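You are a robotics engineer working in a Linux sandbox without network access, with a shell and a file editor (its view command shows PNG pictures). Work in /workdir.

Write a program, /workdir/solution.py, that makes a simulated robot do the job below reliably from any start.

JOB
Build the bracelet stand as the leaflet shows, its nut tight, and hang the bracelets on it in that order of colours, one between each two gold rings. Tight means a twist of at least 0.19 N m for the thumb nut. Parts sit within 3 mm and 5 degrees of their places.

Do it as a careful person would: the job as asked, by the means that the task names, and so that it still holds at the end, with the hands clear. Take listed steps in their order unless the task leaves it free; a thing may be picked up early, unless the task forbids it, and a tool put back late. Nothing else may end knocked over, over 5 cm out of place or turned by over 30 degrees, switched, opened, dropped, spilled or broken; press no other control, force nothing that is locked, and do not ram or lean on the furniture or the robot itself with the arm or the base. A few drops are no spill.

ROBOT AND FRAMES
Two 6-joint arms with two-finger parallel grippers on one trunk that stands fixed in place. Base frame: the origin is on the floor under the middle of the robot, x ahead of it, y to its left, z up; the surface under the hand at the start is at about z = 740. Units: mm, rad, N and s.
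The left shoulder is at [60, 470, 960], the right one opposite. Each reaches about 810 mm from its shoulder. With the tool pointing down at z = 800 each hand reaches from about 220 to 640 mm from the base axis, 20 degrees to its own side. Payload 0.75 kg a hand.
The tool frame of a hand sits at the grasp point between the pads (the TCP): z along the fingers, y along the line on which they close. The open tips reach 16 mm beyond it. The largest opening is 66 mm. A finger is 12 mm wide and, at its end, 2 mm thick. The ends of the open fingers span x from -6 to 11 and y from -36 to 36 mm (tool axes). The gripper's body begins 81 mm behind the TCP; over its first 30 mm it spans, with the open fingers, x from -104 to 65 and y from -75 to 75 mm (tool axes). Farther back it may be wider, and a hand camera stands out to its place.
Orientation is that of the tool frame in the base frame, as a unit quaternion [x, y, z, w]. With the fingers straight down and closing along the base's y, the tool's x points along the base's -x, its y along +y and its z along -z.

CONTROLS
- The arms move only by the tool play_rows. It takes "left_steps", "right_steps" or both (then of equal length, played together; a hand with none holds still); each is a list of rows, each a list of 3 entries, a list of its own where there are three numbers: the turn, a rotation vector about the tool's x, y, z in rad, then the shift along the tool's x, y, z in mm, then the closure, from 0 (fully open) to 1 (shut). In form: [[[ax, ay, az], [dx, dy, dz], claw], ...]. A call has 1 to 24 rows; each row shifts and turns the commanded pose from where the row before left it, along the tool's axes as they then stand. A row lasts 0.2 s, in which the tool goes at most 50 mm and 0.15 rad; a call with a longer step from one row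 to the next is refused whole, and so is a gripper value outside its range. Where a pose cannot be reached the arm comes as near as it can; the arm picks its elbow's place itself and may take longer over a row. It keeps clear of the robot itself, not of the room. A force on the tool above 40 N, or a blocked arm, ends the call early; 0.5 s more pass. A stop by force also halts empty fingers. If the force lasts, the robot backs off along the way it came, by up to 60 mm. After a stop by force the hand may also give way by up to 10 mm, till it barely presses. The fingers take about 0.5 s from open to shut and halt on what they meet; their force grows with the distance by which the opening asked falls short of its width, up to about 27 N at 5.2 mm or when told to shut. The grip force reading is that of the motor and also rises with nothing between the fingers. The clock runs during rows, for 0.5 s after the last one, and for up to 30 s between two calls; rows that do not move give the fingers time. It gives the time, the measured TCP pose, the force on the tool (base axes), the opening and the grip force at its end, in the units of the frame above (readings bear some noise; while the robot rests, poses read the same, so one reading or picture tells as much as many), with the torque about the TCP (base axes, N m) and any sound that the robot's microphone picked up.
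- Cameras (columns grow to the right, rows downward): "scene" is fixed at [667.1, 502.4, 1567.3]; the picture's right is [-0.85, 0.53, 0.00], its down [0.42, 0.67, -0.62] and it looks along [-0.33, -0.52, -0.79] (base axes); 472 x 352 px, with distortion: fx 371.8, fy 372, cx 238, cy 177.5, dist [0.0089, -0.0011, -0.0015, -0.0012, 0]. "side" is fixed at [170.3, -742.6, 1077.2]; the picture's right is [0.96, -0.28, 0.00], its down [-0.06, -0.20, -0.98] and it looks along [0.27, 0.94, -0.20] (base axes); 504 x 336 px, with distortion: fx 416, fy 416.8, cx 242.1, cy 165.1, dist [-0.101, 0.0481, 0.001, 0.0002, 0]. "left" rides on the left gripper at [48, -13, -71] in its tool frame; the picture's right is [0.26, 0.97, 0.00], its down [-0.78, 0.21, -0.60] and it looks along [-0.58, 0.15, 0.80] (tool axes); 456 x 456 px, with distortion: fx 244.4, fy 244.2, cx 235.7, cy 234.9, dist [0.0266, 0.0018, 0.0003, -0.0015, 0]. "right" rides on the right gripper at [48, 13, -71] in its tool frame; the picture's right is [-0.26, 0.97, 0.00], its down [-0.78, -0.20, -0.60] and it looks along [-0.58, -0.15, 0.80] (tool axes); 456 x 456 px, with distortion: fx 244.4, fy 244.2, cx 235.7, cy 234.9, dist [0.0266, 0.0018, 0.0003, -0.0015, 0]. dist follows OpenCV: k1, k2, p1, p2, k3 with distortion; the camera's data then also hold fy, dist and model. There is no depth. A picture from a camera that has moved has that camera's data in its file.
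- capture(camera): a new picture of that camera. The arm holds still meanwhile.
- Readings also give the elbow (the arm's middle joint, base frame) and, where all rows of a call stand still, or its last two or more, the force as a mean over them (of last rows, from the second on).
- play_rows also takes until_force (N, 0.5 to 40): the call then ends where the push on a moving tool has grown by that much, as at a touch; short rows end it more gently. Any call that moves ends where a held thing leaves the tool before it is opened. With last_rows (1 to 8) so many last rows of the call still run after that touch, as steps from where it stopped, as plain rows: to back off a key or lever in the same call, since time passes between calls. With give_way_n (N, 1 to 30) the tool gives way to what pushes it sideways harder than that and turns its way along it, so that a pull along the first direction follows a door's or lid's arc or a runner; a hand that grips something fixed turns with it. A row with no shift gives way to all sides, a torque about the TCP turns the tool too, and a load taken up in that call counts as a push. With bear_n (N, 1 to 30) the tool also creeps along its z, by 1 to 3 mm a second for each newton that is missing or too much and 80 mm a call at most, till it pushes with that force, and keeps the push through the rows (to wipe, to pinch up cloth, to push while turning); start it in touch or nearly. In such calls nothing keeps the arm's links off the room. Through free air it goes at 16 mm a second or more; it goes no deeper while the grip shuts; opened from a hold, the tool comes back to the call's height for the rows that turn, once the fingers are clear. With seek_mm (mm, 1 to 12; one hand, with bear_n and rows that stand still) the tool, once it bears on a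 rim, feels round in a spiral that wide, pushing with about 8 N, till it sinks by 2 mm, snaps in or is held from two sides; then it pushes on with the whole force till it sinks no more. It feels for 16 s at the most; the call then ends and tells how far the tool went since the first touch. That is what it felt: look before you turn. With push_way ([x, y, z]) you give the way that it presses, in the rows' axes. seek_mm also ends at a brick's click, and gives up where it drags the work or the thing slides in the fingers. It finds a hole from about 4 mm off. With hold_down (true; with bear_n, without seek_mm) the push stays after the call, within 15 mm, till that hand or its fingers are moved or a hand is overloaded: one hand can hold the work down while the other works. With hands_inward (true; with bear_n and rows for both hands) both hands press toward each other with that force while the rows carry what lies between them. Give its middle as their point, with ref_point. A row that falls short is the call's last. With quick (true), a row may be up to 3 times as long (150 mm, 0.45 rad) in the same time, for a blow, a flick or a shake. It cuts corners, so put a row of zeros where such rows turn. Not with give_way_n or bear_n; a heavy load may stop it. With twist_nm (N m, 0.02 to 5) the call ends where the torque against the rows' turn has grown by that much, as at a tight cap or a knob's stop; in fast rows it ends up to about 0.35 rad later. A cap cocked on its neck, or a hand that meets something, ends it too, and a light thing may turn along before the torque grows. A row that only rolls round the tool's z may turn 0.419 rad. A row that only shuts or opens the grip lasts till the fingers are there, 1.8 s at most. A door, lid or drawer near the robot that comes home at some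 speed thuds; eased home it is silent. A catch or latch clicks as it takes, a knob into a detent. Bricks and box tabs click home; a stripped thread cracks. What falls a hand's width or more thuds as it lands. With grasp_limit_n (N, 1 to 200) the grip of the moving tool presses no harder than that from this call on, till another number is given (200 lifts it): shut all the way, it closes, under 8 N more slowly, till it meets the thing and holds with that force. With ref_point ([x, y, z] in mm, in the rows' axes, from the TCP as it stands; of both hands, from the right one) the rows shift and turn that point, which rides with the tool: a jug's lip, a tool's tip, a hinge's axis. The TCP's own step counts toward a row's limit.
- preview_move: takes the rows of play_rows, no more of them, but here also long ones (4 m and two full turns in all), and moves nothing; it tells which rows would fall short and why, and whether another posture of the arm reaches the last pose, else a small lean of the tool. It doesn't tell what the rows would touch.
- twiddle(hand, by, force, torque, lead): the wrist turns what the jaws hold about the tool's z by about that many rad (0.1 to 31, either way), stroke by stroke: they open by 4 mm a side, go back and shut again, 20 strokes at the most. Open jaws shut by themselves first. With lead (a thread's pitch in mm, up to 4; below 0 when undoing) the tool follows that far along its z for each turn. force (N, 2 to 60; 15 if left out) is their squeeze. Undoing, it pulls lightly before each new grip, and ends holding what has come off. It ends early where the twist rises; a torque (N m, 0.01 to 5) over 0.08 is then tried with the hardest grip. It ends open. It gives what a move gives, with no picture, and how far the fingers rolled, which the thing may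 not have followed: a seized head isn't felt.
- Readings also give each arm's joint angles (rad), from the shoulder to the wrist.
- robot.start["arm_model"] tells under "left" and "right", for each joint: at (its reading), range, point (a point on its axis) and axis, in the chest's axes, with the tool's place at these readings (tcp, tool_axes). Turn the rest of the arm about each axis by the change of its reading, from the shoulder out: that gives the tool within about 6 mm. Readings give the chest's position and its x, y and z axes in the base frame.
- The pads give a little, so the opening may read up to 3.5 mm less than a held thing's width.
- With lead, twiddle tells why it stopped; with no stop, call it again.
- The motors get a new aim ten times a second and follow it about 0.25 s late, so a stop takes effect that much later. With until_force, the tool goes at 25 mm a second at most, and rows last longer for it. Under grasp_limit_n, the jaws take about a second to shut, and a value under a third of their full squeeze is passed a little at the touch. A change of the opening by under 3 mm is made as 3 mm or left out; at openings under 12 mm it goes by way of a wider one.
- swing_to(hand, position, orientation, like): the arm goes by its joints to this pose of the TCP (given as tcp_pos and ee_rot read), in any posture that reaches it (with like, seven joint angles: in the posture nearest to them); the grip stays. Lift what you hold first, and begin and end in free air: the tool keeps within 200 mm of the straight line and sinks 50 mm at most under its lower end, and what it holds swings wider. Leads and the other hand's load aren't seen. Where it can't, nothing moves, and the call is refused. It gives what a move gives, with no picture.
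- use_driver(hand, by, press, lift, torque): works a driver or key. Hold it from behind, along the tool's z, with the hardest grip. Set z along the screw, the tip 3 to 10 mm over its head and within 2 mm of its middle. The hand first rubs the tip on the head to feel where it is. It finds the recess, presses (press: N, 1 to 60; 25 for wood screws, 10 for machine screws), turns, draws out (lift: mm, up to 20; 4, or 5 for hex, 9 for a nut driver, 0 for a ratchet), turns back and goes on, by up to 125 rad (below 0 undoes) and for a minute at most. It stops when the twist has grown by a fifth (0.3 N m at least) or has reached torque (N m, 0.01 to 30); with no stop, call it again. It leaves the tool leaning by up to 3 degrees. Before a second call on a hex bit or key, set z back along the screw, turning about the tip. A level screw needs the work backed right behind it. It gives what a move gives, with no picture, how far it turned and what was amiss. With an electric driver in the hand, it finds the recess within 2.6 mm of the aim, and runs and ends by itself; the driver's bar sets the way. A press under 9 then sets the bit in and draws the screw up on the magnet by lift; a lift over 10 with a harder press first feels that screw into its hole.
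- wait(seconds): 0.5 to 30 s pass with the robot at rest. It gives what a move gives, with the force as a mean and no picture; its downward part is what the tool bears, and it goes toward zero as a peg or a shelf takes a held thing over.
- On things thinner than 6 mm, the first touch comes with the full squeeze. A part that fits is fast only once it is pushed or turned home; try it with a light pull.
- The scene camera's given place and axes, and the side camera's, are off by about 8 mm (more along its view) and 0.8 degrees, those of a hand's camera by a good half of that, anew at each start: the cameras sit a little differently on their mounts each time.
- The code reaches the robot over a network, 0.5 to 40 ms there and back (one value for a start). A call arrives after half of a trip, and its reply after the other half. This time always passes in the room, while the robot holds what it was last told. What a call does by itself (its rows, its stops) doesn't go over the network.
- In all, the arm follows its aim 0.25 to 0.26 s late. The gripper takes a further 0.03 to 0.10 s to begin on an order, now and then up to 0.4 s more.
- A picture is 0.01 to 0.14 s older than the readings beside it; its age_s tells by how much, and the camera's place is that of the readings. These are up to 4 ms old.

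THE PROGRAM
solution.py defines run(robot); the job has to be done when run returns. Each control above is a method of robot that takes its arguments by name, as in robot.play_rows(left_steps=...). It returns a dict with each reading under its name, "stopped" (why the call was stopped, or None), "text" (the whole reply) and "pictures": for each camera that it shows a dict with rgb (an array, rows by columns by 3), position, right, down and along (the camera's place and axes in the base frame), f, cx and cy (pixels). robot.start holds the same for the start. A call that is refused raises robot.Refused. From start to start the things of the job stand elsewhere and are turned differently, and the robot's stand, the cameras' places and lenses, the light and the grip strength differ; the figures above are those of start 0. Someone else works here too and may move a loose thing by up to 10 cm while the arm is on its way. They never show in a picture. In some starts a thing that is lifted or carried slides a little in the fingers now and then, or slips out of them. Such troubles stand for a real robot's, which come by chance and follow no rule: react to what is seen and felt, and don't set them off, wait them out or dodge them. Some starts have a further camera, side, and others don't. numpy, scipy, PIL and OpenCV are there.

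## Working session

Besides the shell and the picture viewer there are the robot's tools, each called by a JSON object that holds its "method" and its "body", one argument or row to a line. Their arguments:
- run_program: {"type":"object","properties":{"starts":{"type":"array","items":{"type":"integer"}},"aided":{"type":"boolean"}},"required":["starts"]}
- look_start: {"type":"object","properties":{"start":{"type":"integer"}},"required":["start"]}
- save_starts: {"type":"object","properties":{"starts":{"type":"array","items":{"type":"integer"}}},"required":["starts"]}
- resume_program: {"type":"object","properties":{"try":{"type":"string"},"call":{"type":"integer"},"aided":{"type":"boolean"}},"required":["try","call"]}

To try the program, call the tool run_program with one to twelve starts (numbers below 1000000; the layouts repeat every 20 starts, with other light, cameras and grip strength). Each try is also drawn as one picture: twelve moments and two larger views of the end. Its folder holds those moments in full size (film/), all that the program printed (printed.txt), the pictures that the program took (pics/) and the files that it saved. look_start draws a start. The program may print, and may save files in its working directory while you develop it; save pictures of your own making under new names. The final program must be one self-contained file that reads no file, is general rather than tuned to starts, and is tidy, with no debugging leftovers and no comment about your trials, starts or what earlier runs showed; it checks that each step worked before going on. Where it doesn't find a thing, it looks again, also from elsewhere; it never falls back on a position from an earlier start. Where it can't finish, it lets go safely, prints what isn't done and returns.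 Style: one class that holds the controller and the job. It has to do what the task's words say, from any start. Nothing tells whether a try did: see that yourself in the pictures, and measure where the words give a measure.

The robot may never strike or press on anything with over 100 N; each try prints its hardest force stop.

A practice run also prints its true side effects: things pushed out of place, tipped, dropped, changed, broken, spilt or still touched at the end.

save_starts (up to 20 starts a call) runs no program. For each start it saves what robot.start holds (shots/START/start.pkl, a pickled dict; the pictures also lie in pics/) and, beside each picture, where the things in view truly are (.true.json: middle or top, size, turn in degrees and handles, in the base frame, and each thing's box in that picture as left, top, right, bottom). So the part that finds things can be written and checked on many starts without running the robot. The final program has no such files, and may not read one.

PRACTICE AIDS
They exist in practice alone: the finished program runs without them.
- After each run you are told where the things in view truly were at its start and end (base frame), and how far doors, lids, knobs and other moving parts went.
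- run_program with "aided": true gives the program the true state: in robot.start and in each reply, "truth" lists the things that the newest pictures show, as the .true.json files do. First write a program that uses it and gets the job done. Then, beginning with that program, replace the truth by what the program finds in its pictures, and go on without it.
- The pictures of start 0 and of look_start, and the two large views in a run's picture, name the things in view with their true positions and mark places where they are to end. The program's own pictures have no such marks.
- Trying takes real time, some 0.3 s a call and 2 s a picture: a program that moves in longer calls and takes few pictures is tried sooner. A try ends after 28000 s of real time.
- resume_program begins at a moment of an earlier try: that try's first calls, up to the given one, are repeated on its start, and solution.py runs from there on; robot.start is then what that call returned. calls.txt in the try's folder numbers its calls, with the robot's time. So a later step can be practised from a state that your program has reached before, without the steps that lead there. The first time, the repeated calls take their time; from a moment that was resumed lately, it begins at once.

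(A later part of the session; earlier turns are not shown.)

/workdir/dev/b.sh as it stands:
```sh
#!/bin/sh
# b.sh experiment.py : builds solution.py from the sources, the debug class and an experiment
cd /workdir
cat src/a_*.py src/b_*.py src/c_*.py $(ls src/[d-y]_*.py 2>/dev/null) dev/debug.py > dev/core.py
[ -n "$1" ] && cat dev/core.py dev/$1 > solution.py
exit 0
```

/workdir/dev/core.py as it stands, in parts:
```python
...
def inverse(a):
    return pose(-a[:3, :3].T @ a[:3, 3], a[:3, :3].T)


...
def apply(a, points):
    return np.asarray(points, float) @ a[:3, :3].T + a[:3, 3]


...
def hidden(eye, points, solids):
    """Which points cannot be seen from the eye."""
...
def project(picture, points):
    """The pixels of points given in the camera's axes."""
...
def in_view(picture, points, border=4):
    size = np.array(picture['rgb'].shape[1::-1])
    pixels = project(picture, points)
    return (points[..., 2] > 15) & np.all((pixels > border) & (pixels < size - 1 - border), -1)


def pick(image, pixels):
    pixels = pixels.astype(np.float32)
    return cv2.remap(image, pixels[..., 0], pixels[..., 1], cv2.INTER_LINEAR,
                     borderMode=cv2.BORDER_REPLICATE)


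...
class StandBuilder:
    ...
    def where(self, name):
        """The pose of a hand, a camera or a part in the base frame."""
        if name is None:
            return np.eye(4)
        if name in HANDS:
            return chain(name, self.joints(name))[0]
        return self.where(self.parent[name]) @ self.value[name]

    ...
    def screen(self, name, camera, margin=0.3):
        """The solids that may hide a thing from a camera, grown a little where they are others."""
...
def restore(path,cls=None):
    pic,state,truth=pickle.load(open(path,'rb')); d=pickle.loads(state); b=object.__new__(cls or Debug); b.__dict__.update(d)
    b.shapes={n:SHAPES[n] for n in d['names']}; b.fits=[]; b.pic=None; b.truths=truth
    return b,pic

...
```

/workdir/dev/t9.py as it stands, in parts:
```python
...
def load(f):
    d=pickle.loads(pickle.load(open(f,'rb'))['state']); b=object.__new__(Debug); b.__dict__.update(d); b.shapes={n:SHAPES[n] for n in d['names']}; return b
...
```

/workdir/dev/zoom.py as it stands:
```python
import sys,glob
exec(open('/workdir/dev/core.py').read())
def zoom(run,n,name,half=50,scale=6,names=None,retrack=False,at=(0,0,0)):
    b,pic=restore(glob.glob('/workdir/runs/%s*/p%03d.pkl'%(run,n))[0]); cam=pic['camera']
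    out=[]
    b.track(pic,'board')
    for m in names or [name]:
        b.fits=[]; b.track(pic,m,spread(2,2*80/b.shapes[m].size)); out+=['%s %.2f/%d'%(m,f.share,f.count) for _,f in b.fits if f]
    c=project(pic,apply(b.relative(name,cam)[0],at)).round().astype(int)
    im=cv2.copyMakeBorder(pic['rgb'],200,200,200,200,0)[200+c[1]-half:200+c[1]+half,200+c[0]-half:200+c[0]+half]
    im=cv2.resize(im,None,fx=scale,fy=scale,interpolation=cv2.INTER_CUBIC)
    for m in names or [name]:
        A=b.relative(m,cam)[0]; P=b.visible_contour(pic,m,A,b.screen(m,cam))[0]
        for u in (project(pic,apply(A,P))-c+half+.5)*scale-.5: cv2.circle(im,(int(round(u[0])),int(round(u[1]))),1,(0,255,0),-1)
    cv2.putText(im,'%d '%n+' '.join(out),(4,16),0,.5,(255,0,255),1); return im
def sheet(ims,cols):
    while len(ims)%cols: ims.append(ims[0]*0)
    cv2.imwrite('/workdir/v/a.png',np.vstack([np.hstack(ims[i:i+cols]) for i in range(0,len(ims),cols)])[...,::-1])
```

```bash
cd /workdir; cat src/f_job.py; cat dev/debug.py; cat dev/x_full.py; cat dev/x_r.py; cat dev/lg.sh
```

```text
    # ------------------------------------------------------------ the steps

    def insert(self, hand, name, tool, mouth):
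        """Feels a held part into its mate with light, circling touches. At the mouth the two just meet."""
        def above(height, aside=(0, 0)):
            return tool(pose((*aside, height)) @ mouth)

        for attempt in range(10):
            for _ in range(4):
                self.move(hand, above(8), step=4, free=not self.touching[hand])
                self.watch(name)
                self.move(hand, above(3.5), step=3)
                self.watch(name)
                if norm(self.offset(name, mouth)[:2]) < 1.3:
                    break
            self.say('HOVER', name, self.P(name, ONTO[name]))
            aside = self.random.normal(size=2) * 0.1 * attempt
            spiral = [above(2.5 - 0.4 * k, aside + 0.12 * k * turn(0, 0, 0.9 * k)[0, :2]) for k in range(17)]
            self.trace(hand, spiral + [above(-5, aside)], free=False)
            self.watch(name)
            self.say('PECK', name, self.P(name, ONTO[name]))
            if self.offset(name, mouth)[2] < -2.2:
                return
        raise Mishap(f'the {name} does not go in')

    def observe(self, hand, name, tools):
        """Has the free hand watch from the side where a part meets its mate, clear of the poses
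        through which the working hand will go."""
        _, target, widest, dip, distance = MOUTHS[name]
        heading = SIDE[hand] * np.clip(90 + SIDE[hand] * yaw_of(tools[0], 2), 20, widest)
        if not self.view(OTHER[hand], apply(self.where(ONTO[name]), target), heading, dip, distance,
                         but=(name, 'post', 'bar'), others=tools):
            self.park(OTHER[hand])
            self.say('NO OBSERVER')
        self.say('OBSERVER', self.where(OTHER[hand])[:3, 3], self.where(OTHER[hand])[:3, 2] * 10)

    def bring(self, name):
        """Fetches a part and starts it onto its mate, while the free hand watches from the side.

        Gives the hand, and the function for the tool's poses."""
        hand, tool = self.fetch(name)
        course, mouth = COURSES[name], MOUTHS[name][0]
        started = self.progress(name)
        if not started:
            self.travel(hand, tool(course[0]))
            self.look(hand, name, slack=3)
        self.observe(hand, name, [tool(at) for at in course[mouth:] + course[:mouth]])
        self.watch(name, slack=3)
        if not started:
            for at in course[1:mouth]:
                self.move(hand, tool(at), step=5)
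                self.watch(name)
            self.insert(hand, name, tool, course[mouth])
        return hand, tool

    def mount(self, name):
        """Puts the post into the foot, or the sleeve or the bar onto the post."""
        hand, tool = self.bring(name)
        seat = COURSES[name][-1]
        for at in COURSES[name][self.progress(name):-1]:
            self.move(hand, tool(at), step=5, free=False)
            self.watch(name)
        for push in (1, 2, 3, 3):
            self.move(hand, tool(raised(seat, -push)), step=4, free=False)
            self.watch(name)
            self.say('SEAT', name, self.P(name, ONTO[name]))
            if self.offset(name, seat)[2] < 2:
                break
        self.release(hand, name, ONTO[name])
        self.watch(name)
        self.withdraw(hand)
        self.watch(name)
        self.say('LEFT', name, self.P(name, ONTO[name]))
        if norm(self.offset(name, seat)) > 3.5:
            raise Mishap(f'the {name} does not sit in its place')
        self.settle(name)

    def settle(self, name):
        """From now on a part is known to be in its seat, but for the play of the joints."""
        rest = COURSES[name][-1]
        self.add(name, rest, POST_PLAY if name == 'post' else spread(0.4, 1), ONTO[name])
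        if name == 'post':
            self.seats = {'post': (rest, POST_PLAY)}
        if name == 'bar':
            lever = adjoint(inverse(rest))
            self.seats = {'bar': (self.seats['post'][0] @ rest, lever @ POST_PLAY @ lever.T),
                          'post': (inverse(rest), spread((0.5, 0.5, 0.1), (0.1, 0.1, 2)))}
            self.attach('sleeve', 'foot')
            self.add('bar', *self.seats['bar'], 'foot')
            self.add('post', *self.seats['post'], 'bar')

    def start_nut(self, name):
        """Sets the nut on its stud and gives it a first turn."""
        hand, tool = self.bring(name)
        self.trace(hand, [tool(pose((0, 0, 32.5)) @ spun(-70 * share)) for share in self.eased(9)], free=False)
        self.watch(name)
        self.release(hand, name, 'bar')
        self.withdraw(hand)
        self.watch(name)
        self.say('LEFT', name, self.P(name, ONTO[name]))
        if not self.progress(name):
            raise Mishap('the nut is not on its stud')

    def nut_tool(self, yaw, pitch):
        """The tool pose with the fingertips a little past the middle of the nut on its stud."""
        return pose(self.where('nut')[:3, 3]) @ pinching((0, 0, 2.5), yaw, pitch) @ pose((0, 0, 5))

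    def attend_nut(self):
        """Puts the hand that can turn farthest round the nut, and has the other watch.

        Gives that hand, the first and the last yaw of its clockwise stroke, and its pitch."""
        strokes = []
        for hand, pitch in product(HANDS, (50, 56, 62)):
            solids, first = self.obstacles(hand, but=('nut', 'post'), postures=()), None
            for yaw in range(130, -131, -5):
                if self.merit(hand, [self.nut_tool(yaw + 5, pitch), self.nut_tool(yaw, pitch)], 44, solids) < 3:
                    first = None
                else:
                    first = yaw + 5 if first is None else first
                    strokes.append((hand, first, yaw, pitch))
        if not strokes:
            raise Mishap('no hand can get at the nut')
        hand, first, last, pitch = max(strokes, key=lambda s: min(s[1] - s[2], 115) - s[3] / 2)
        self.say('STROKE', hand, first, last, pitch)
        tools = [self.nut_tool(first + (last - first) * share, pitch) for share in (0.5, 0, 0.25, 0.75, 1)]
        self.observe(hand, 'nut', tools)
        self.set_opening(hand, 44)
        self.travel(hand, tools[0] @ pose((0, 0, -40)))
        for distance in (20, 0):
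            self.watch('nut')
            self.move(hand, self.nut_tool((first + last) / 2, pitch) @ pose((0, 0, -distance)), step=6)
        return hand, first, last, pitch

    def swing(self, hand, yaw, pitch, **options):
        """Turns a hand about the nut."""
        along = self.where(hand)[:3, 2]
        now = np.array([np.arctan2(along[1], along[0]), np.arccos(-along[2])]) / DEG
        way = (yaw, pitch) - now
        self.trace(hand, [self.nut_tool(*now + way * share) for share in self.eased(norm(way) / 7.5)], **options)

    def grip_nut(self, hand, yaw, pitch):
        """Swings the open fingers round the nut to a yaw, and shuts them."""
        height = max(self.value['nut'][2, 3] - 0.2, NUT_SEAT)
        self.add('nut', pose((0, 0, height)), spread((0.6, 0.6, 0.3), 1), 'bar')
        self.swing(hand, yaw, pitch)
        self.look(OTHER[hand], 'nut', slack=0.5)
        self.close_in(hand, 'nut', lambda: self.nut_tool(yaw, pitch))
        self.set_opening(hand, 0)
        if self.width(hand) < 15:
            raise Lost('nut')

    def let_nut_go(self, hand):
        self.set_opening(hand, 44)
        self.shake_up(hand)

    def tighten(self, name):
        """Turns the nut stroke by stroke till it is down and resists, then as hard as the grip allows."""
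        if self.parent[name] != 'bar':
            self.start_nut(name)
        hand, first, last, pitch = self.attend_nut()
        for _ in range(int(3000 / (first - last)) + 4):
            self.grip_nut(hand, first, pitch)
            down, width = self.value[name][2, 3] < NUT_SEAT + 1, self.width(hand)
            try:
                self.swing(hand, last, pitch, free=False, twist_nm=0.16)
                resists = self.width(hand) < width - 2
            except Mishap as stop:
                resists = 'torque grew' in str(stop) or 'left the tool' in str(stop)
                if not resists:
                    raise
            self.say('stroke', self.P(name, 'bar')[:3], self.P('bar', 'foot'), self.width(hand), self.reading[hand + '_moment'], down, resists)
            self.let_nut_go(hand)
            if down and resists:
                break
        else:
            raise Mishap('the nut is not tight')
        self.grip_nut(hand, first, pitch)
        m0 = self.reading[hand + '_moment']
        self.swing(hand, first - 30, pitch, free=False)
        self.say('SQUEEZE', m0, self.reading[hand + '_moment'], self.width(hand), self.reading[hand + '_finger_force'])
        self.let_nut_go(hand)
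        self.straighten(hand, (first + last) / 2, pitch)

    def askew(self):
        """How far the stand leans or is twisted within the play of its joints. 1 is too much."""
        error = between(self.seats['bar'][0], self.value['bar'])
        return max(norm(error[:2]) / 1.8, abs(error[5]) / DEG / 2.5)

    def straighten(self, hand, yaw, pitch):
        """Sets the stand upright and square by its nut, round which the open fingers are."""
        for _ in range(5):
            self.watch('nut')
            self.say('ASKEW', self.P('bar', 'foot'))
            if self.askew() < 1:
                break
            self.grip_nut(hand, yaw, pitch)
            for _ in range(3):
                self.watch('nut')
                if self.askew() > 0.4:
                    upright = self.where('foot') @ self.seats['bar'][0]
                    self.move(hand, upright @ self.relative(hand, 'bar')[0], step=2, free=False)
            self.let_nut_go(hand)
        self.withdraw(hand)

    def hang(self, name):
        hand, tool = self.fetch(name)
        course = COURSES[name]
        started = self.progress(name)
        if not started:
            self.travel(hand, tool(course[0]))
        for at in course[max(started, 1):-1]:
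            self.look(hand, name, slack=2)
            self.move(hand, tool(at), step=6)
        self.close_in(hand, name, lambda: tool(course[-2]))
        self.move(hand, tool(course[-1]), step=3, free=False)
        self.look(hand, name, slack=2)
        self.release(hand, name, 'bar')
        self.withdraw(hand)
        seen = self.look(hand, name, slack=3)[name]
        self.say('HUNG', name, seen, self.offset(name, course[-1]), self.P('bar', 'foot'))
        if not seen or norm(self.offset(name, course[-1])) > 3:
            raise Mishap(f'the {name} bracelet does not hang in its place')

    def check(self, _):
        """Looks the finished stand over from both sides, and puts right what has shifted."""
        for hand in HANDS:
            self.view(hand, apply(self.where('bar'), corners(10, 110, 30)), -45 * SIDE[hand], 25, 260, but=self.shapes)
        for hand in HANDS:
            self.look(hand, *BAYS, slack=2)
        self.say('CHECK', self.P('bar', 'foot'), [self.offset(name, COURSES[name][-1]) for name in BAYS])
        for name in BAYS:
            if norm(self.offset(name, COURSES[name][-1])) > 3:
                self.hang(name)
        if self.askew() > 1:
            hand, first, last, pitch = self.attend_nut()
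            self.straighten(hand, (first + last) / 2, pitch)

    def work(self):
        self.survey()
        self.mark('survey')
        self.steps()

    def clear_off(self, hand):
        """Opens an empty hand and draws it back from whatever is near."""
        self.set_opening(hand, min(max(self.opening[hand], self.width(hand) + 20), WIDEST))
        if self.room(hand, self.joints(hand), self.obstacles(hand)) < 15:
            with suppress(Mishap):
                self.withdraw(hand)

    def recover(self, name, trouble):
        """Finds out where a part is after a mishap, and gets the empty hands clear."""
        holder = self.parent.get(name)
        if holder in HANDS and self.width(holder) < 3:
            self.attach(name, 'board')
            self.shapes.pop(name)
        for hand in HANDS:
            if not self.held(hand):
                self.clear_off(hand)
        if isinstance(trouble, Lost) and trouble.name in ('board', 'foot'):
            self.find_base(trouble.name, self.value[trouble.name])
        elif isinstance(trouble, Lost) and self.parent[name] not in HANDS:
            self.shapes.pop(name, None)

    def steps(self):
        steps = [(self.mount, 'post'), (self.mount, 'sleeve'), (self.mount, 'bar'), (self.start_nut, 'nut'),
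                 (self.tighten, 'nut'), *[(self.hang, name) for name in BAYS], (self.check, 'foot')]
        for step, name in steps[len(self.done):]:
            for attempt in range(5):
                try:
                    if name not in self.shapes:
                        self.search(name)
                    step(name)
                    break
                except Mishap as trouble:
                    self.say('TROUBLE', name, trouble, [f.name + ':' + str(f.lineno) for f in traceback.extract_tb(trouble.__traceback__)][1:])
                    self.mark(f'trouble_{name}{attempt}')
                    if attempt == 4:
                        raise
                    self.recover(name, trouble)
            self.done.append(name)
            self.mark(name + str(len(self.done)))
        for hand in HANDS:
            self.park(hand)

# ---- development only
import pickle, time, traceback, os
T0=time.time()
np.set_printoptions(linewidth=200,suppress=True,precision=1)
def overlay(b,picture,fits):
    im=picture['rgb'].copy(); im=cv2.resize(im,None,fx=2,fy=2,interpolation=cv2.INTER_CUBIC); y=14
    for name,fit in fits:
        if name!='fingers' and name in b.shapes:
            at=b.relative(name,picture['camera'])[0]
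            P=b.visible_contour(picture,name,at,b.screen(name,picture['camera']))[0]
            for u in project(picture,apply(at,P))*2+.5: cv2.circle(im,(int(round(u[0])),int(round(u[1]))),1,(0,255,0) if fit and fit.share>.42 else (255,0,0),-1)
        if fit: cv2.putText(im,'%s %.2f n%d s%.0f'%(name,fit.share,fit.count,getattr(fit,'surprise',0)),(4,y),0,.55,(255,255,0),1); y+=18
    return im
class Counted:
    def __init__(s,robot): s.r=robot; s.start=robot.start; s.calls=0; s.Refused=robot.Refused
    def __getattr__(s,n):
        def f(**k):
            s.calls+=1; return getattr(s.r,n)(**k)
        return f
def resume(robot,path):
    d=pickle.load(open(path,'rb')); st=d.pop('start'); d=pickle.loads(d['state']); b=object.__new__(Debug); b.__dict__.update(d)
    b.shapes={n:SHAPES[n] for n in d['names']}; b.fits=[]; b.pic=None; b.moves=[]; b.t0=time.process_time()
    b.robot=Counted(robot); b.robot.start=st; b.robot.calls=d['calls']
    print('resumed at',d['calls'],b.reading['clock'],robot.start.get('clock')); return b
class Debug(StandBuilder):
    loud=False; cap=1700; real=1900
    def mark(s,name):
        s.flush(); s.calls=s.robot.calls; s.say('MARK',name,'call',s.calls); pickle.dump({'state':s.state(),'start':s.robot.start},open(name+'.mark','wb'))
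    def __init__(s,robot):
        if hasattr(robot,'Refused'): robot=Counted(robot)
        s.n=0; s.fits=[]; s.pic=None; s.truth={}; s.moves=[]; s.t0=time.process_time(); s.keep=True
        super().__init__(robot)
        for o in robot.start.get('truth',[]): s.truth[o['name']]=o
    def say(s,*a):
        s.note(*a)
        if s.loud or a[0] in ('LOST','TROUBLE'): print('[%6.1f]'%s.reading['clock'],*a)
    def note(s,*a): print('[%6.1f]'%s.reading['clock'],*a,file=open('log.txt','a'))
    def note_fit(s,picture,name,fit): s.fits.append((name,fit))
    def state(s): return pickle.dumps({k:v for k,v in s.__dict__.items() if k not in('robot','fits','pic','moves','shapes','reading','picture')}|{'names':list(s.shapes),'reading':{k:v for k,v in s.reading.items() if k!='pictures'}})
    def flush(s):
        if s.pic is not None:
            cv2.imwrite('o%03d.jpg'%s.n,overlay(s,s.pic,s.fits)[...,::-1])
            s.note('  pic',s.n,s.pic['camera'][:5],' '.join('%s:%.2f/%d/%.0f,%.0f'%(n,f.share,f.count,getattr(f,'surprise',0),getattr(f,'surprise2',0)) for n,f in s.fits if f))
        s.pic=None; s.fits=[]
    def capture(s,camera):
        if s.reading['clock']>s.cap or time.time()-T0>s.real: raise TimeoutError('cap')
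        s.flush(); r=s.robot.capture(camera=camera); s.n+=1
        s.pic=dict(r['pictures'][camera],camera=camera+' camera'); s.truths=r.get('truth') or []
        for o in s.truths: s.truth[o['name']]=o
        if s.keep: pickle.dump((dict(s.pic),s.state(),s.truths),open('p%03d.pkl'%s.n,'wb'))
        return s.pic
    def look(s,hand,*a,**k):
        r=super().look(hand,*a,**k); s.flush(); return r
    def play(s,hand,rows,**o):
        s.flush()
        try: super().play(hand,rows,**o)
        finally:
            t=s.reading['text']
            for line in t.split('\n'):
                if not line.startswith(('left_','right_','clock','chest','stops so far','left joints allow','right joints allow')): s.say('  TEXT',line)
    def follow(s,hand,path,**o):
        e=super().follow(hand,path,**o); q=s.read_joints(hand); d=chain(hand,q)[0][:3,3]-chain(hand,q-e)[0][:3,3]
        s.moves.append((hand,q,e,o)); s.note('  move',hand[0],len(path),s.where(hand)[:3,3].round(),'e',(e*1000).round(),d,'F',s.reading[hand+'_force']); return e
    def P(s,n,base): return np.round(between(np.eye(4),s.relative(n,base)[0])/[1,1,1,DEG,DEG,DEG],2).tolist()
    def cheat(s):
        B=np.array(s.truth['bracelet board']['centre']); s.add('board',pose((B[0],B[1],752)),spread((3,3,1),(.1,.1,.5)),None,SHAPES['board'])
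        for n,p in ON_BOARD.items(): s.add(n,pose(p),spread((1,1,.2),(.3,.3,1)),'board',SHAPES[n])
        for n,t in (('sleeve','square sleeve'),('nut','thumb nut')):
            o=s.truth[t]; s.add(n,inverse(s.where('board'))@pose(o['centre'],turn(0,0,o['yaw']*DEG)),spread((2,2,.5),(1,1,3)),'board',SHAPES[n])
        for n,y in zip(('blue','red','green','yellow','purple','orange'),SLOTS): s.add(n,pose((RACK_X,y,40)),spread((1.5,1,1),(3,8,2)),'board',SHAPES[n])
    def show(s,*names,base='board'):
        for n in names: s.say(n,'in',base,np.round(between(np.eye(4),s.relative(n,base)[0])/[1,1,1,DEG,DEG,DEG],2).tolist(),'sd',np.round(np.sqrt(np.diag(s.doubt(n,base)))/[1,1,1,DEG,DEG,DEG],2).tolist())
def restore(path,cls=None):
    pic,state,truth=pickle.load(open(path,'rb')); d=pickle.loads(state); b=object.__new__(cls or Debug); b.__dict__.update(d)
    b.shapes={n:SHAPES[n] for n in d['names']}; b.fits=[]; b.pic=None; b.truths=truth
    return b,pic

def begin(robot):
    b=Debug(robot)
    for h in HANDS: b.find_fingers(dict(robot.start['pictures'][h],camera=h+' camera'))
    b.capture('scene'); b.pic=None
    b.cheat(); return b
def trial(b,job):
    try: job(b)
    except Exception as e: print('FAILED',repr(e),[f.name+':'+str(f.lineno) for f in traceback.extract_tb(e.__traceback__)])
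    b.flush(); pickle.dump(b.moves,open('moves.pkl','wb')); print('cpu',time.process_time()-b.t0)
def survey(b):
    B=b.where('board')
    for h in HANDS: b.look(h)
    for h in HANDS:
        b.view(h,apply(B,[(20,100*SIDE[h],20)]),-35*SIDE[h],55,290)
        b.view(h,apply(B,[(60,30*SIDE[h],20)]),-45*SIDE[h],35,220)
        b.park(h)
def resume_snap(robot,path,mark,calls):
    b,pic=restore(path); b.moves=[]; b.t0=time.process_time(); b.robot=Counted(robot); b.robot.start=pickle.load(open(mark,'rb'))['start']; b.robot.calls=calls
    print('resumed at',calls,b.reading['clock'],robot.start.get('clock')); return b
def run(robot): trial(Debug(robot),lambda b:b.work())
def run(robot):
    b=resume(robot,'/workdir/runs/030_start3/nut.mark'); b.loud=True
    def job(b):
        name='green'
        merit, hand, way = b.best_taking(name, b.where(name), b.prospects(name), 45)
        b.park('right'); b.set_opening(hand,way.opening)
        old=b.robot.r.play_rows
        class W:
            def __getattr__(s,n): return getattr(robot,n)
            def play_rows(s,**k):
                print('PREV',robot.preview_move(left_steps=k['left_steps'])['text'])
                r=robot.play_rows(**k); print(len(k['left_steps']),r['stopped'],r['left_joint angles']); return r
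        b.robot.r=W()
        f=b.follow
        def follow(hand,path,**o):
            print((np.array(path)*100).round()); return f(hand,path,**o)
        b.follow=follow
        b.travel(hand,b.where(name)@way.tool@pose((0,0,-55)))
    trial(b,job)
#!/bin/sh
grep -v -e '  move' -e '  pic' /workdir/runs/$1/log.txt | cut -c1-${2:-150}
```

```bash
cd /workdir; ls; ls shots | tr '\n' ' '; ls shots/3 shots/3/pics; ls runs | tail -15; ls runs/035_start7 | grep -v -e '^o[0-9]' -e '^p[0-9]' | tr '\n' ' '; nproc; df -h . | tail -1; cat dev/pv.py; cat dev/t1.py
```

```text
all_true.txt
dev
pics
runs
shots
solution.py
src
src_030
src_034
start0
v
0 1 10 11 12 13 14 15 16 17 18 19 2 3 4 5 6 7 8 9 shots/3:
pics
start.pkl

shots/3/pics:
000_left.json
000_left.png
000_left.true.json
000_right.json
000_right.png
000_right.true.json
000_scene.json
000_scene.png
000_scene.true.json
000_side.json
000_side.png
000_side.true.json
034_start1
034_start16
034_start3
035_start10
035_start11
035_start12
035_start13
035_start14
035_start2
035_start4
035_start5
035_start6
035_start7
035_start8
035_start9
bar3.mark blue8.mark calls.txt film film.png foot12.mark green6.mark log.txt moves.pkl nut4.mark nut5.mark orange9.mark pics post1.mark printed.txt purple10.mark red11.mark sleeve2.mark solution.py survey.mark trouble_green0.mark yellow7.mark 2
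/dev/vda        252G  8.9G   73G  11% /
import sys,cv2,numpy as np,glob
run=glob.glob('/workdir/runs/%s_*'%sys.argv[1])[0] if '_' not in sys.argv[1] else '/workdir/runs/'+sys.argv[1]
cols=int(sys.argv[2]); size=int(sys.argv[3]); ims=[]
for n in sys.argv[4:]:
    im=cv2.imread('%s/o%03d.jpg'%(run,int(n))); im=cv2.resize(im,(size,size),interpolation=cv2.INTER_AREA)
    cv2.putText(im,n,(size-45,size-8),0,.6,(0,255,255),2); ims.append(im)
while len(ims)%cols: ims.append(ims[0]*0)
cv2.imwrite('/workdir/v/a.png',np.vstack([np.hstack(ims[i:i+cols]) for i in range(0,len(ims),cols)]))
exec(open('/workdir/dev/zoom.py').read())
def show(b,pic,name,A,half=40,scale=6,txt=''):
    cam=pic['camera']; c=project(pic,b.relative(name,cam)[0][:3,3]).round().astype(int)
    im=cv2.copyMakeBorder(pic['rgb'],200,200,200,200,0)[200+c[1]-half:200+c[1]+half,200+c[0]-half:200+c[0]+half]
    im=cv2.resize(im,None,fx=scale,fy=scale,interpolation=cv2.INTER_CUBIC)
    P=b.visible_contour(pic,name,A,b.screen(name,cam))[0]
    for u in (project(pic,apply(A,P))-c+half+.5)*scale-.5: cv2.circle(im,(int(round(u[0])),int(round(u[1]))),1,(0,255,0),-1)
    cv2.putText(im,txt,(4,16),0,.5,(255,0,255),1); return im
if __name__=='__main__':
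  b,pic=restore('/workdir/runs/034_start3/p098.pkl'); b.track(pic,'bar'); ims=[]
  prior,rows=b.relative('nut',pic['camera']); cov=rows@b.covariance@rows.T
  print(np.sqrt(np.diag(cov))/[1,1,1,DEG,DEG,DEG])
  ims.append(show(b,pic,'nut',prior,txt='prior'))
  slack=spread(3,3*80/SHAPES['nut'].size)
  pts=b.visible_contour(pic,'nut',prior,b.screen('nut',pic['camera']))
  f=fine_fit(pic,prior,prior,cov+slack,*pts); ims.append(show(b,pic,'nut',f.pose,txt='from prior %.2f'%f.share))
  for k in range(4):
    f=b.fit(pic,'nut',slack); ims.append(show(b,pic,'nut',f.pose,txt='%.2f %s'%(f.share,(between(prior,f.pose)/[1,1,1,DEG,DEG,DEG]).round(1))))
  sheet(ims,3)
```

```bash
cd /workdir; for s in 2 4 5 6 7 9 10 11 13 14; do echo == $s; grep -e stroke -e SQUEEZE -e 'TEXT.*torque' runs/035_start$s/log.txt | tail -5 | cut -c1-190; done
```

```text
== 2
[ 735.5] stroke [-0.44, 0.38, 28.38] [-0.34, -0.4, 134.74, 0.13, -0.06, -2.06] 25.3 [0.06, -0.13, 0.11] True False
[ 756.2] stroke [-0.21, 0.24, 28.13] [-0.64, -0.2, 134.69, 0.07, -0.17, -1.54] 25.5 [-0.04, -0.19, 0.14] True False
[ 774.0] stroke [-0.26, 0.31, 27.86] [-0.65, -0.29, 134.65, 0.1, -0.2, -1.99] 26.0 [-0.08, -0.09, 0.36] True False
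[ 798.4] stroke [-0.52, 0.4, 27.84] [-0.52, -0.2, 134.7, 0.08, -0.12, -1.67] 0.0 [-0.04, 0.0, -0.01] True True
[ 812.9] SQUEEZE [0.19, 0.02, 0.15] [-0.01, 0.01, 0.44] 25.1 24.1
== 4
[ 735.9] stroke [-0.23, 0.2, 28.3] [-0.29, 0.01, 134.83, 0.01, -0.08, 1.12] 25.7 [0.09, -0.2, 0.12] True False
[ 755.4] stroke [-0.62, 0.12, 28.06] [-1.53, 0.47, 134.88, -0.16, -0.52, 1.79] 25.4 [-0.02, -0.19, 0.39] True False
[ 768.2]   TEXT stopped in row 3 (left hand): the torque grew by the amount asked; the commanded pose is now the measured one
[ 768.2] stroke [-0.33, 0.22, 27.8] [-0.48, -0.15, 134.73, 0.09, -0.13, 1.91] 25.1 [-0.13, -0.21, -0.06] True True
[ 780.3] SQUEEZE [0.06, 0.01, 0.04] [0.04, 0.06, 0.17] 25.7 21.1
== 5
[ 692.1] stroke [-0.16, 0.39, 28.41] [0.12, -0.17, 134.76, 0.05, 0.07, -0.21] 25.3 [-0.05, -0.05, 0.12] True False
[ 705.9] stroke [-0.04, 0.11, 28.14] [-0.08, 0.02, 134.81, -0.0, 0.02, -0.58] 25.5 [-0.11, -0.08, 0.14] True False
[ 721.6]   TEXT stopped in row 17 (left hand): the torque grew by the amount asked; the commanded pose is now the measured one
[ 721.6] stroke [-0.2, -0.0, 27.87] [-1.42, 0.2, 134.82, -0.06, -0.48, 0.9] 25.7 [0.04, 0.05, -0.02] True True
[ 736.3] SQUEEZE [-0.08, -0.07, -0.05] [0.06, -0.03, 0.21] 25.5 32.8
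== 6
[ 657.4] stroke [-0.32, 0.02, 28.0] [0.38, -0.02, 134.96, -0.02, 0.13, 1.92] 24.9 [0.03, -0.28, 0.15] True False
[ 680.8] stroke [-0.27, 0.23, 27.62] [-0.16, -0.04, 134.97, -0.01, -0.07, 1.36] 24.9 [0.1, -0.21, 0.11] True False
[ 704.0]   TEXT stopped in row 24 (left hand): the torque grew by the amount asked; the commanded pose is now the measured one
[ 704.0] stroke [-0.44, -0.13, 27.53] [-0.07, 0.44, 134.88, -0.19, -0.03, -0.82] 24.9 [0.2, -0.03, 0.12] True True
[ 720.6] SQUEEZE [0.16, 0.04, 0.12] [0.13, 0.04, 0.3] 25.8 33.0
== 7
[ 812.4] stroke [-0.23, 0.04, 27.92] [-0.38, -0.09, 134.95, 0.07, -0.09, 1.38] 26.0 [0.07, -0.19, 0.35] True False
[ 829.2] stroke [-0.13, 0.01, 27.83] [-0.66, -0.14, 134.78, 0.06, -0.21, 0.78] 25.8 [0.1, -0.17, 0.4] True False
[ 845.6]   TEXT stopped in row 4 (left hand): the torque grew by the amount asked; the commanded pose is now the measured one
[ 845.6] stroke [-0.26, -0.17, 27.78] [-1.84, 0.19, 134.82, 0.05, -0.62, 0.12] 25.8 [-0.17, -0.1, -0.06] True True
[ 858.7] SQUEEZE [0.13, -0.07, 0.08] [0.15, 0.11, 0.46] 25.6 32.4
== 9
[ 792.7] stroke [-0.43, 0.14, 28.18] [-0.06, -0.11, 135.02, 0.07, 0.0, -0.02] 25.0 [-0.07, -0.05, 0.13] True False
[ 808.4] stroke [-0.4, 0.08, 27.92] [0.01, -0.17, 135.07, 0.06, 0.02, -0.65] 25.0 [0.04, -0.18, 0.17] True False
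[ 821.6]   TEXT stopped in row 8 (left hand): the torque grew by the amount asked; the commanded pose is now the measured one
[ 821.6] stroke [-0.52, -0.01, 27.73] [0.02, -0.18, 135.08, 0.07, 0.02, -0.67] 24.8 [-0.18, -0.11, -0.04] True True
[ 833.5] SQUEEZE [-0.22, -0.04, -0.09] [0.13, 0.06, 0.22] 24.8 32.1
== 10
[ 794.7] stroke [-0.2, -0.39, 28.31] [-0.63, -0.14, 134.98, 0.05, -0.18, -1.02] 24.8 [0.03, -0.14, 0.14] True False
[ 815.8] stroke [-0.22, -0.08, 27.93] [-0.55, 0.06, 134.97, 0.01, -0.12, -0.89] 25.1 [0.06, -0.17, 0.23] True False
[ 829.1]   TEXT stopped in row 8 (left hand): the torque grew by the amount asked; the commanded pose is now the measured one
[ 829.1] stroke [-0.33, 0.34, 27.92] [-0.6, -0.25, 134.98, 0.09, -0.15, -0.24] 24.8 [-0.15, -0.14, -0.08] True True
[ 842.0] SQUEEZE [-0.05, -0.08, -0.1] [0.11, 0.07, 0.41] 24.8 31.8
== 11
[ 671.2] stroke [-0.59, -0.14, 28.46] [-0.35, 0.07, 135.16, -0.0, -0.09, 1.06] 25.8 [-0.12, -0.17, 0.18] True False
[ 689.8] stroke [-0.59, -0.13, 28.18] [-0.31, 0.09, 135.15, -0.01, -0.08, 1.02] 25.5 [0.08, -0.15, 0.51] True False
[ 702.4]   TEXT stopped in row 3 (left hand): the torque grew by the amount asked; the commanded pose is now the measured one
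[ 702.4] stroke [-0.62, -0.04, 27.97] [-1.38, 0.38, 135.23, -0.11, -0.45, 1.65] 25.3 [-0.1, -0.14, -0.02] True True
[ 714.1] SQUEEZE [-0.02, -0.01, -0.06] [0.02, 0.1, 0.25] 25.3 33.2
== 13
[ 723.9] stroke [-0.22, 0.02, 28.61] [-0.33, 0.07, 135.06, -0.01, -0.08, 1.74] 25.2 [-0.02, -0.39, 0.19] True False
[ 750.2] stroke [-0.58, -0.02, 28.23] [-2.16, 0.17, 135.06, -0.07, -0.73, 1.39] 25.2 [0.03, -0.34, 0.18] True False
[ 764.5]   TEXT stopped in row 10 (left hand): the torque grew by the amount asked; the commanded pose is now the measured one
[ 764.5] stroke [-0.52, -0.06, 27.83] [-0.37, 1.66, 135.14, -0.58, -0.07, 1.78] 25.2 [-0.21, -0.07, -0.02] True True
[ 774.9] SQUEEZE [-0.03, -0.13, -0.06] [0.03, 0.06, 0.35] 25.9 28.1
== 14
[ 642.0] stroke [-0.27, 0.13, 28.77] [0.23, 0.31, 135.08, -0.08, 0.15, 0.33] 24.8 [0.03, -0.3, 0.11] True False
[ 663.2] stroke [-0.46, 0.14, 28.38] [-1.25, -0.13, 135.1, 0.06, -0.4, 1.66] 24.8 [-0.03, -0.38, 0.2] True False
[ 678.9]   TEXT stopped in row 14 (left hand): the torque grew by the amount asked; the commanded pose is now the measured one
[ 678.9] stroke [-0.42, 0.05, 28.04] [0.35, 0.06, 135.18, -0.02, 0.16, 2.83] 24.8 [-0.14, -0.07, 0.07] True True
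[ 689.6] SQUEEZE [0.07, 0.1, 0.13] [0.08, -0.03, 0.31] 25.9 32.7
```

```bash
cd /workdir; python - <<'E'
import json,glob
for s in (0,1,7):
    t=json.load(open(f'shots/{s}/pics/000_scene.true.json'))
    t=t if isinstance(t,list) else t.get('things',t)
    for o in t:
        print(s,o['name'],o.get('centre'),o.get('size'),o.get('box'))
    print()
    if s==0: continue
    break
E
cat dev/zoom.py
```

```text
0 square post [538.0, -175.0, 846.0] [18.0, 18.0, 185.0] [132, 131, 152, 177]
0 square sleeve [461.0, 324.0, 760.0] [32.0, 32.0, 16.0] [266, 307, 285, 328]
0 velvet bar [330.0, 35.0, 780.0] [260.0, 40.0, 40.0] [223, 157, 286, 233]
0 bead bracelet [427.0, 230.0, 792.0] [75.0, 75.0, 10.0] [250, 257, 279, 280]
0 bead bracelet [427.0, -210.0, 792.0] [75.0, 75.0, 10.0] [164, 135, 189, 155]
0 bead bracelet [427.0, -110.0, 792.0] [75.0, 75.0, 10.0] [181, 158, 206, 178]
0 bead bracelet [427.0, 280.0, 792.0] [75.0, 75.0, 10.0] [263, 274, 292, 298]
0 bead bracelet [427.0, 180.0, 792.0] [75.0, 75.0, 10.0] [238, 240, 266, 262]
0 bead bracelet [427.0, -160.0, 792.0] [75.0, 75.0, 10.0] [173, 146, 197, 166]
0 thumb nut [535.0, 260.0, 760.0] [27.0, 26.0, 16.0] [224, 303, 237, 317]
0 bracelet board [435.0, 35.0, 761.0] [580.0, 280.0, 42.0] [126, 130, 333, 350]
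0 marble foot [495.0, 35.0, 765.0] [160.0, 100.0, 26.0] [165, 191, 231, 261]
0 bracelet stand leaflet [714.0, -20.0, 873.0] [420.0, 193.0, 265.0] [4, 139, 188, 355]

1 square post [638.0, -175.0, 846.0] [18.0, 18.0, 185.0] [306, 227, 327, 277]
1 square sleeve [370.0, 42.0, 748.0] [32.0, 32.0, 16.0] [152, 220, 172, 240]
1 velvet bar [430.0, 35.0, 780.0] [260.0, 40.0, 40.0] [165, 173, 211, 270]
1 bead bracelet [527.0, 230.0, 792.0] [75.0, 75.0, 10.0] [192, 132, 217, 146]
1 bead bracelet [527.0, -210.0, 792.0] [75.0, 75.0, 10.0] [249, 290, 286, 312]
1 bead bracelet [527.0, -110.0, 792.0] [75.0, 75.0, 10.0] [232, 245, 267, 267]
1 bead bracelet [527.0, 280.0, 792.0] [75.0, 75.0, 10.0] [183, 119, 211, 136]
1 bead bracelet [527.0, 180.0, 792.0] [75.0, 75.0, 10.0] [198, 146, 223, 165]
1 bead bracelet [527.0, -160.0, 792.0] [75.0, 75.0, 10.0] [240, 266, 276, 288]
1 thumb nut [631.0, 245.0, 760.0] [27.0, 26.0, 16.0] [235, 133, 244, 143]
1 bracelet board [535.0, 35.0, 761.0] [580.0, 280.0, 42.0] [147, 118, 344, 355]
1 marble foot [595.0, 35.0, 765.0] [160.0, 100.0, 26.0] [224, 168, 289, 237]

import sys,glob
exec(open('/workdir/dev/core.py').read())
def zoom(run,n,name,half=50,scale=6,names=None,retrack=False,at=(0,0,0)):
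    b,pic=restore(glob.glob('/workdir/runs/%s*/p%03d.pkl'%(run,n))[0]); cam=pic['camera']
    out=[]
    b.track(pic,'board')
    for m in names or [name]:
        b.fits=[]; b.track(pic,m,spread(2,2*80/b.shapes[m].size)); out+=['%s %.2f/%d'%(m,f.share,f.count) for _,f in b.fits if f]
    c=project(pic,apply(b.relative(name,cam)[0],at)).round().astype(int)
    im=cv2.copyMakeBorder(pic['rgb'],200,200,200,200,0)[200+c[1]-half:200+c[1]+half,200+c[0]-half:200+c[0]+half]
    im=cv2.resize(im,None,fx=scale,fy=scale,interpolation=cv2.INTER_CUBIC)
    for m in names or [name]:
        A=b.relative(m,cam)[0]; P=b.visible_contour(pic,m,A,b.screen(m,cam))[0]
        for u in (project(pic,apply(A,P))-c+half+.5)*scale-.5: cv2.circle(im,(int(round(u[0])),int(round(u[1]))),1,(0,255,0),-1)
    cv2.putText(im,'%d '%n+' '.join(out),(4,16),0,.5,(255,0,255),1); return im
def sheet(ims,cols):
    while len(ims)%cols: ims.append(ims[0]*0)
    cv2.imwrite('/workdir/v/a.png',np.vstack([np.hstack(ims[i:i+cols]) for i in range(0,len(ims),cols)])[...,::-1])
```

View /workdir/runs/035_start7/film.png

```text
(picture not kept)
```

```bash
cd /workdir; sh dev/b.sh; cat > dev/leaf.py <<'E'
exec(open('/workdir/dev/zoom.py').read())
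import json
ims=[]
for s in (2,4,5,6,7,9,10,11,13,14,8,12):
    t=json.load(open(f'/workdir/shots/{s}/pics/000_scene.true.json')); L=[o for o in t if 'bracelet stand leaflet' in o['name']]
    if not L:
        for c in ('left','right','side'):
            try: L+=[o for o in json.load(open(f'/workdir/shots/{s}/pics/000_{c}.true.json')) if 'bracelet stand leaflet' in o['name']]
            except Exception: pass
    if not L: print(s,'none'); continue
    c=np.array(L[0]['centre'])
    u,v=np.meshgrid(np.linspace(215,-215,430),np.linspace(1,0,280))
    P=np.stack([c[0]-90+v*90,c[1]+u,742+v*262],-1)
    best=None
    for f in sorted(glob.glob(f'/workdir/runs/035_start{s}/p[0-9]*.pkl'))[::2]:
        b,pic=restore(f); cam=pic['camera']
        if 'scene' in cam or 'board' not in b.shapes: continue
        C=b.where(cam); Q=P[::20,::20].reshape(-1,3); S=apply(inverse(C),Q)
        ok=in_view(pic,S)&~hidden(C[:3,3],Q,b.screen(None,cam))
        sc=ok.mean()/np.sqrt(norm(C[:3,3]-c))
        if best is None or sc>best[0]: best=(sc,f,pick(pic['rgb'],project(pic,apply(inverse(C),P))))
    im=best[2].copy(); cv2.putText(im,str(s),(4,20),0,.7,(255,0,0),2); ims.append(im); print(s,c,best[1])
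sheet(ims,3)
E
time python dev/leaf.py
```

```text
Traceback (most recent call last):
  File "/workdir/dev/leaf.py", line 5, in <module>
    t=json.load(open(f'/workdir/shots/{s}/pics/000_scene.true.json')); L=[o for o in t if 'bracelet stand leaflet' in o['name']]
                                                                                                                      ~^^^^^^^^
TypeError: string indices must be integers, not 'str'

real	0m0.769s
user	0m0.753s
sys	0m0.073s
```

```bash
cd /workdir; python - <<'E'
s=open('dev/leaf.py').read()
s=s.replace("import json","import json\ndef J(p):\n    t=json.load(open(p)); return t if isinstance(t,list) else t['things']")
s=s.replace("t=json.load(open(f'/workdir/shots/{s}/pics/000_scene.true.json'))","t=J(f'/workdir/shots/{s}/pics/000_scene.true.json')").replace("json.load(open(f'/workdir/shots/{s}/pics/000_{c}.true.json'))","J(f'/workdir/shots/{s}/pics/000_{c}.true.json')")
open('dev/leaf.py','w').write(s)
E
time python dev/leaf.py
```

```text
2 [721. -33. 873.] /workdir/runs/035_start2/p119.pkl
4 [733.   8. 873.] /workdir/runs/035_start4/p005.pkl
5 none
6 [719.  97. 873.] /workdir/runs/035_start6/p089.pkl
7 [774. 140. 873.] /workdir/runs/035_start7/p045.pkl
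9 [771.  33. 873.] /workdir/runs/035_start9/p051.pkl
10 [732.  46. 873.] /workdir/runs/035_start10/p053.pkl
11 [732. 117. 873.] /workdir/runs/035_start11/p037.pkl
13 none
14 none
8 [731.  43. 873.] /workdir/runs/035_start8/p009.pkl
12 [731.  85. 873.] /workdir/runs/035_start12/p005.pkl
real	0m5.314s
user	0m4.085s
sys	0m0.725s
```

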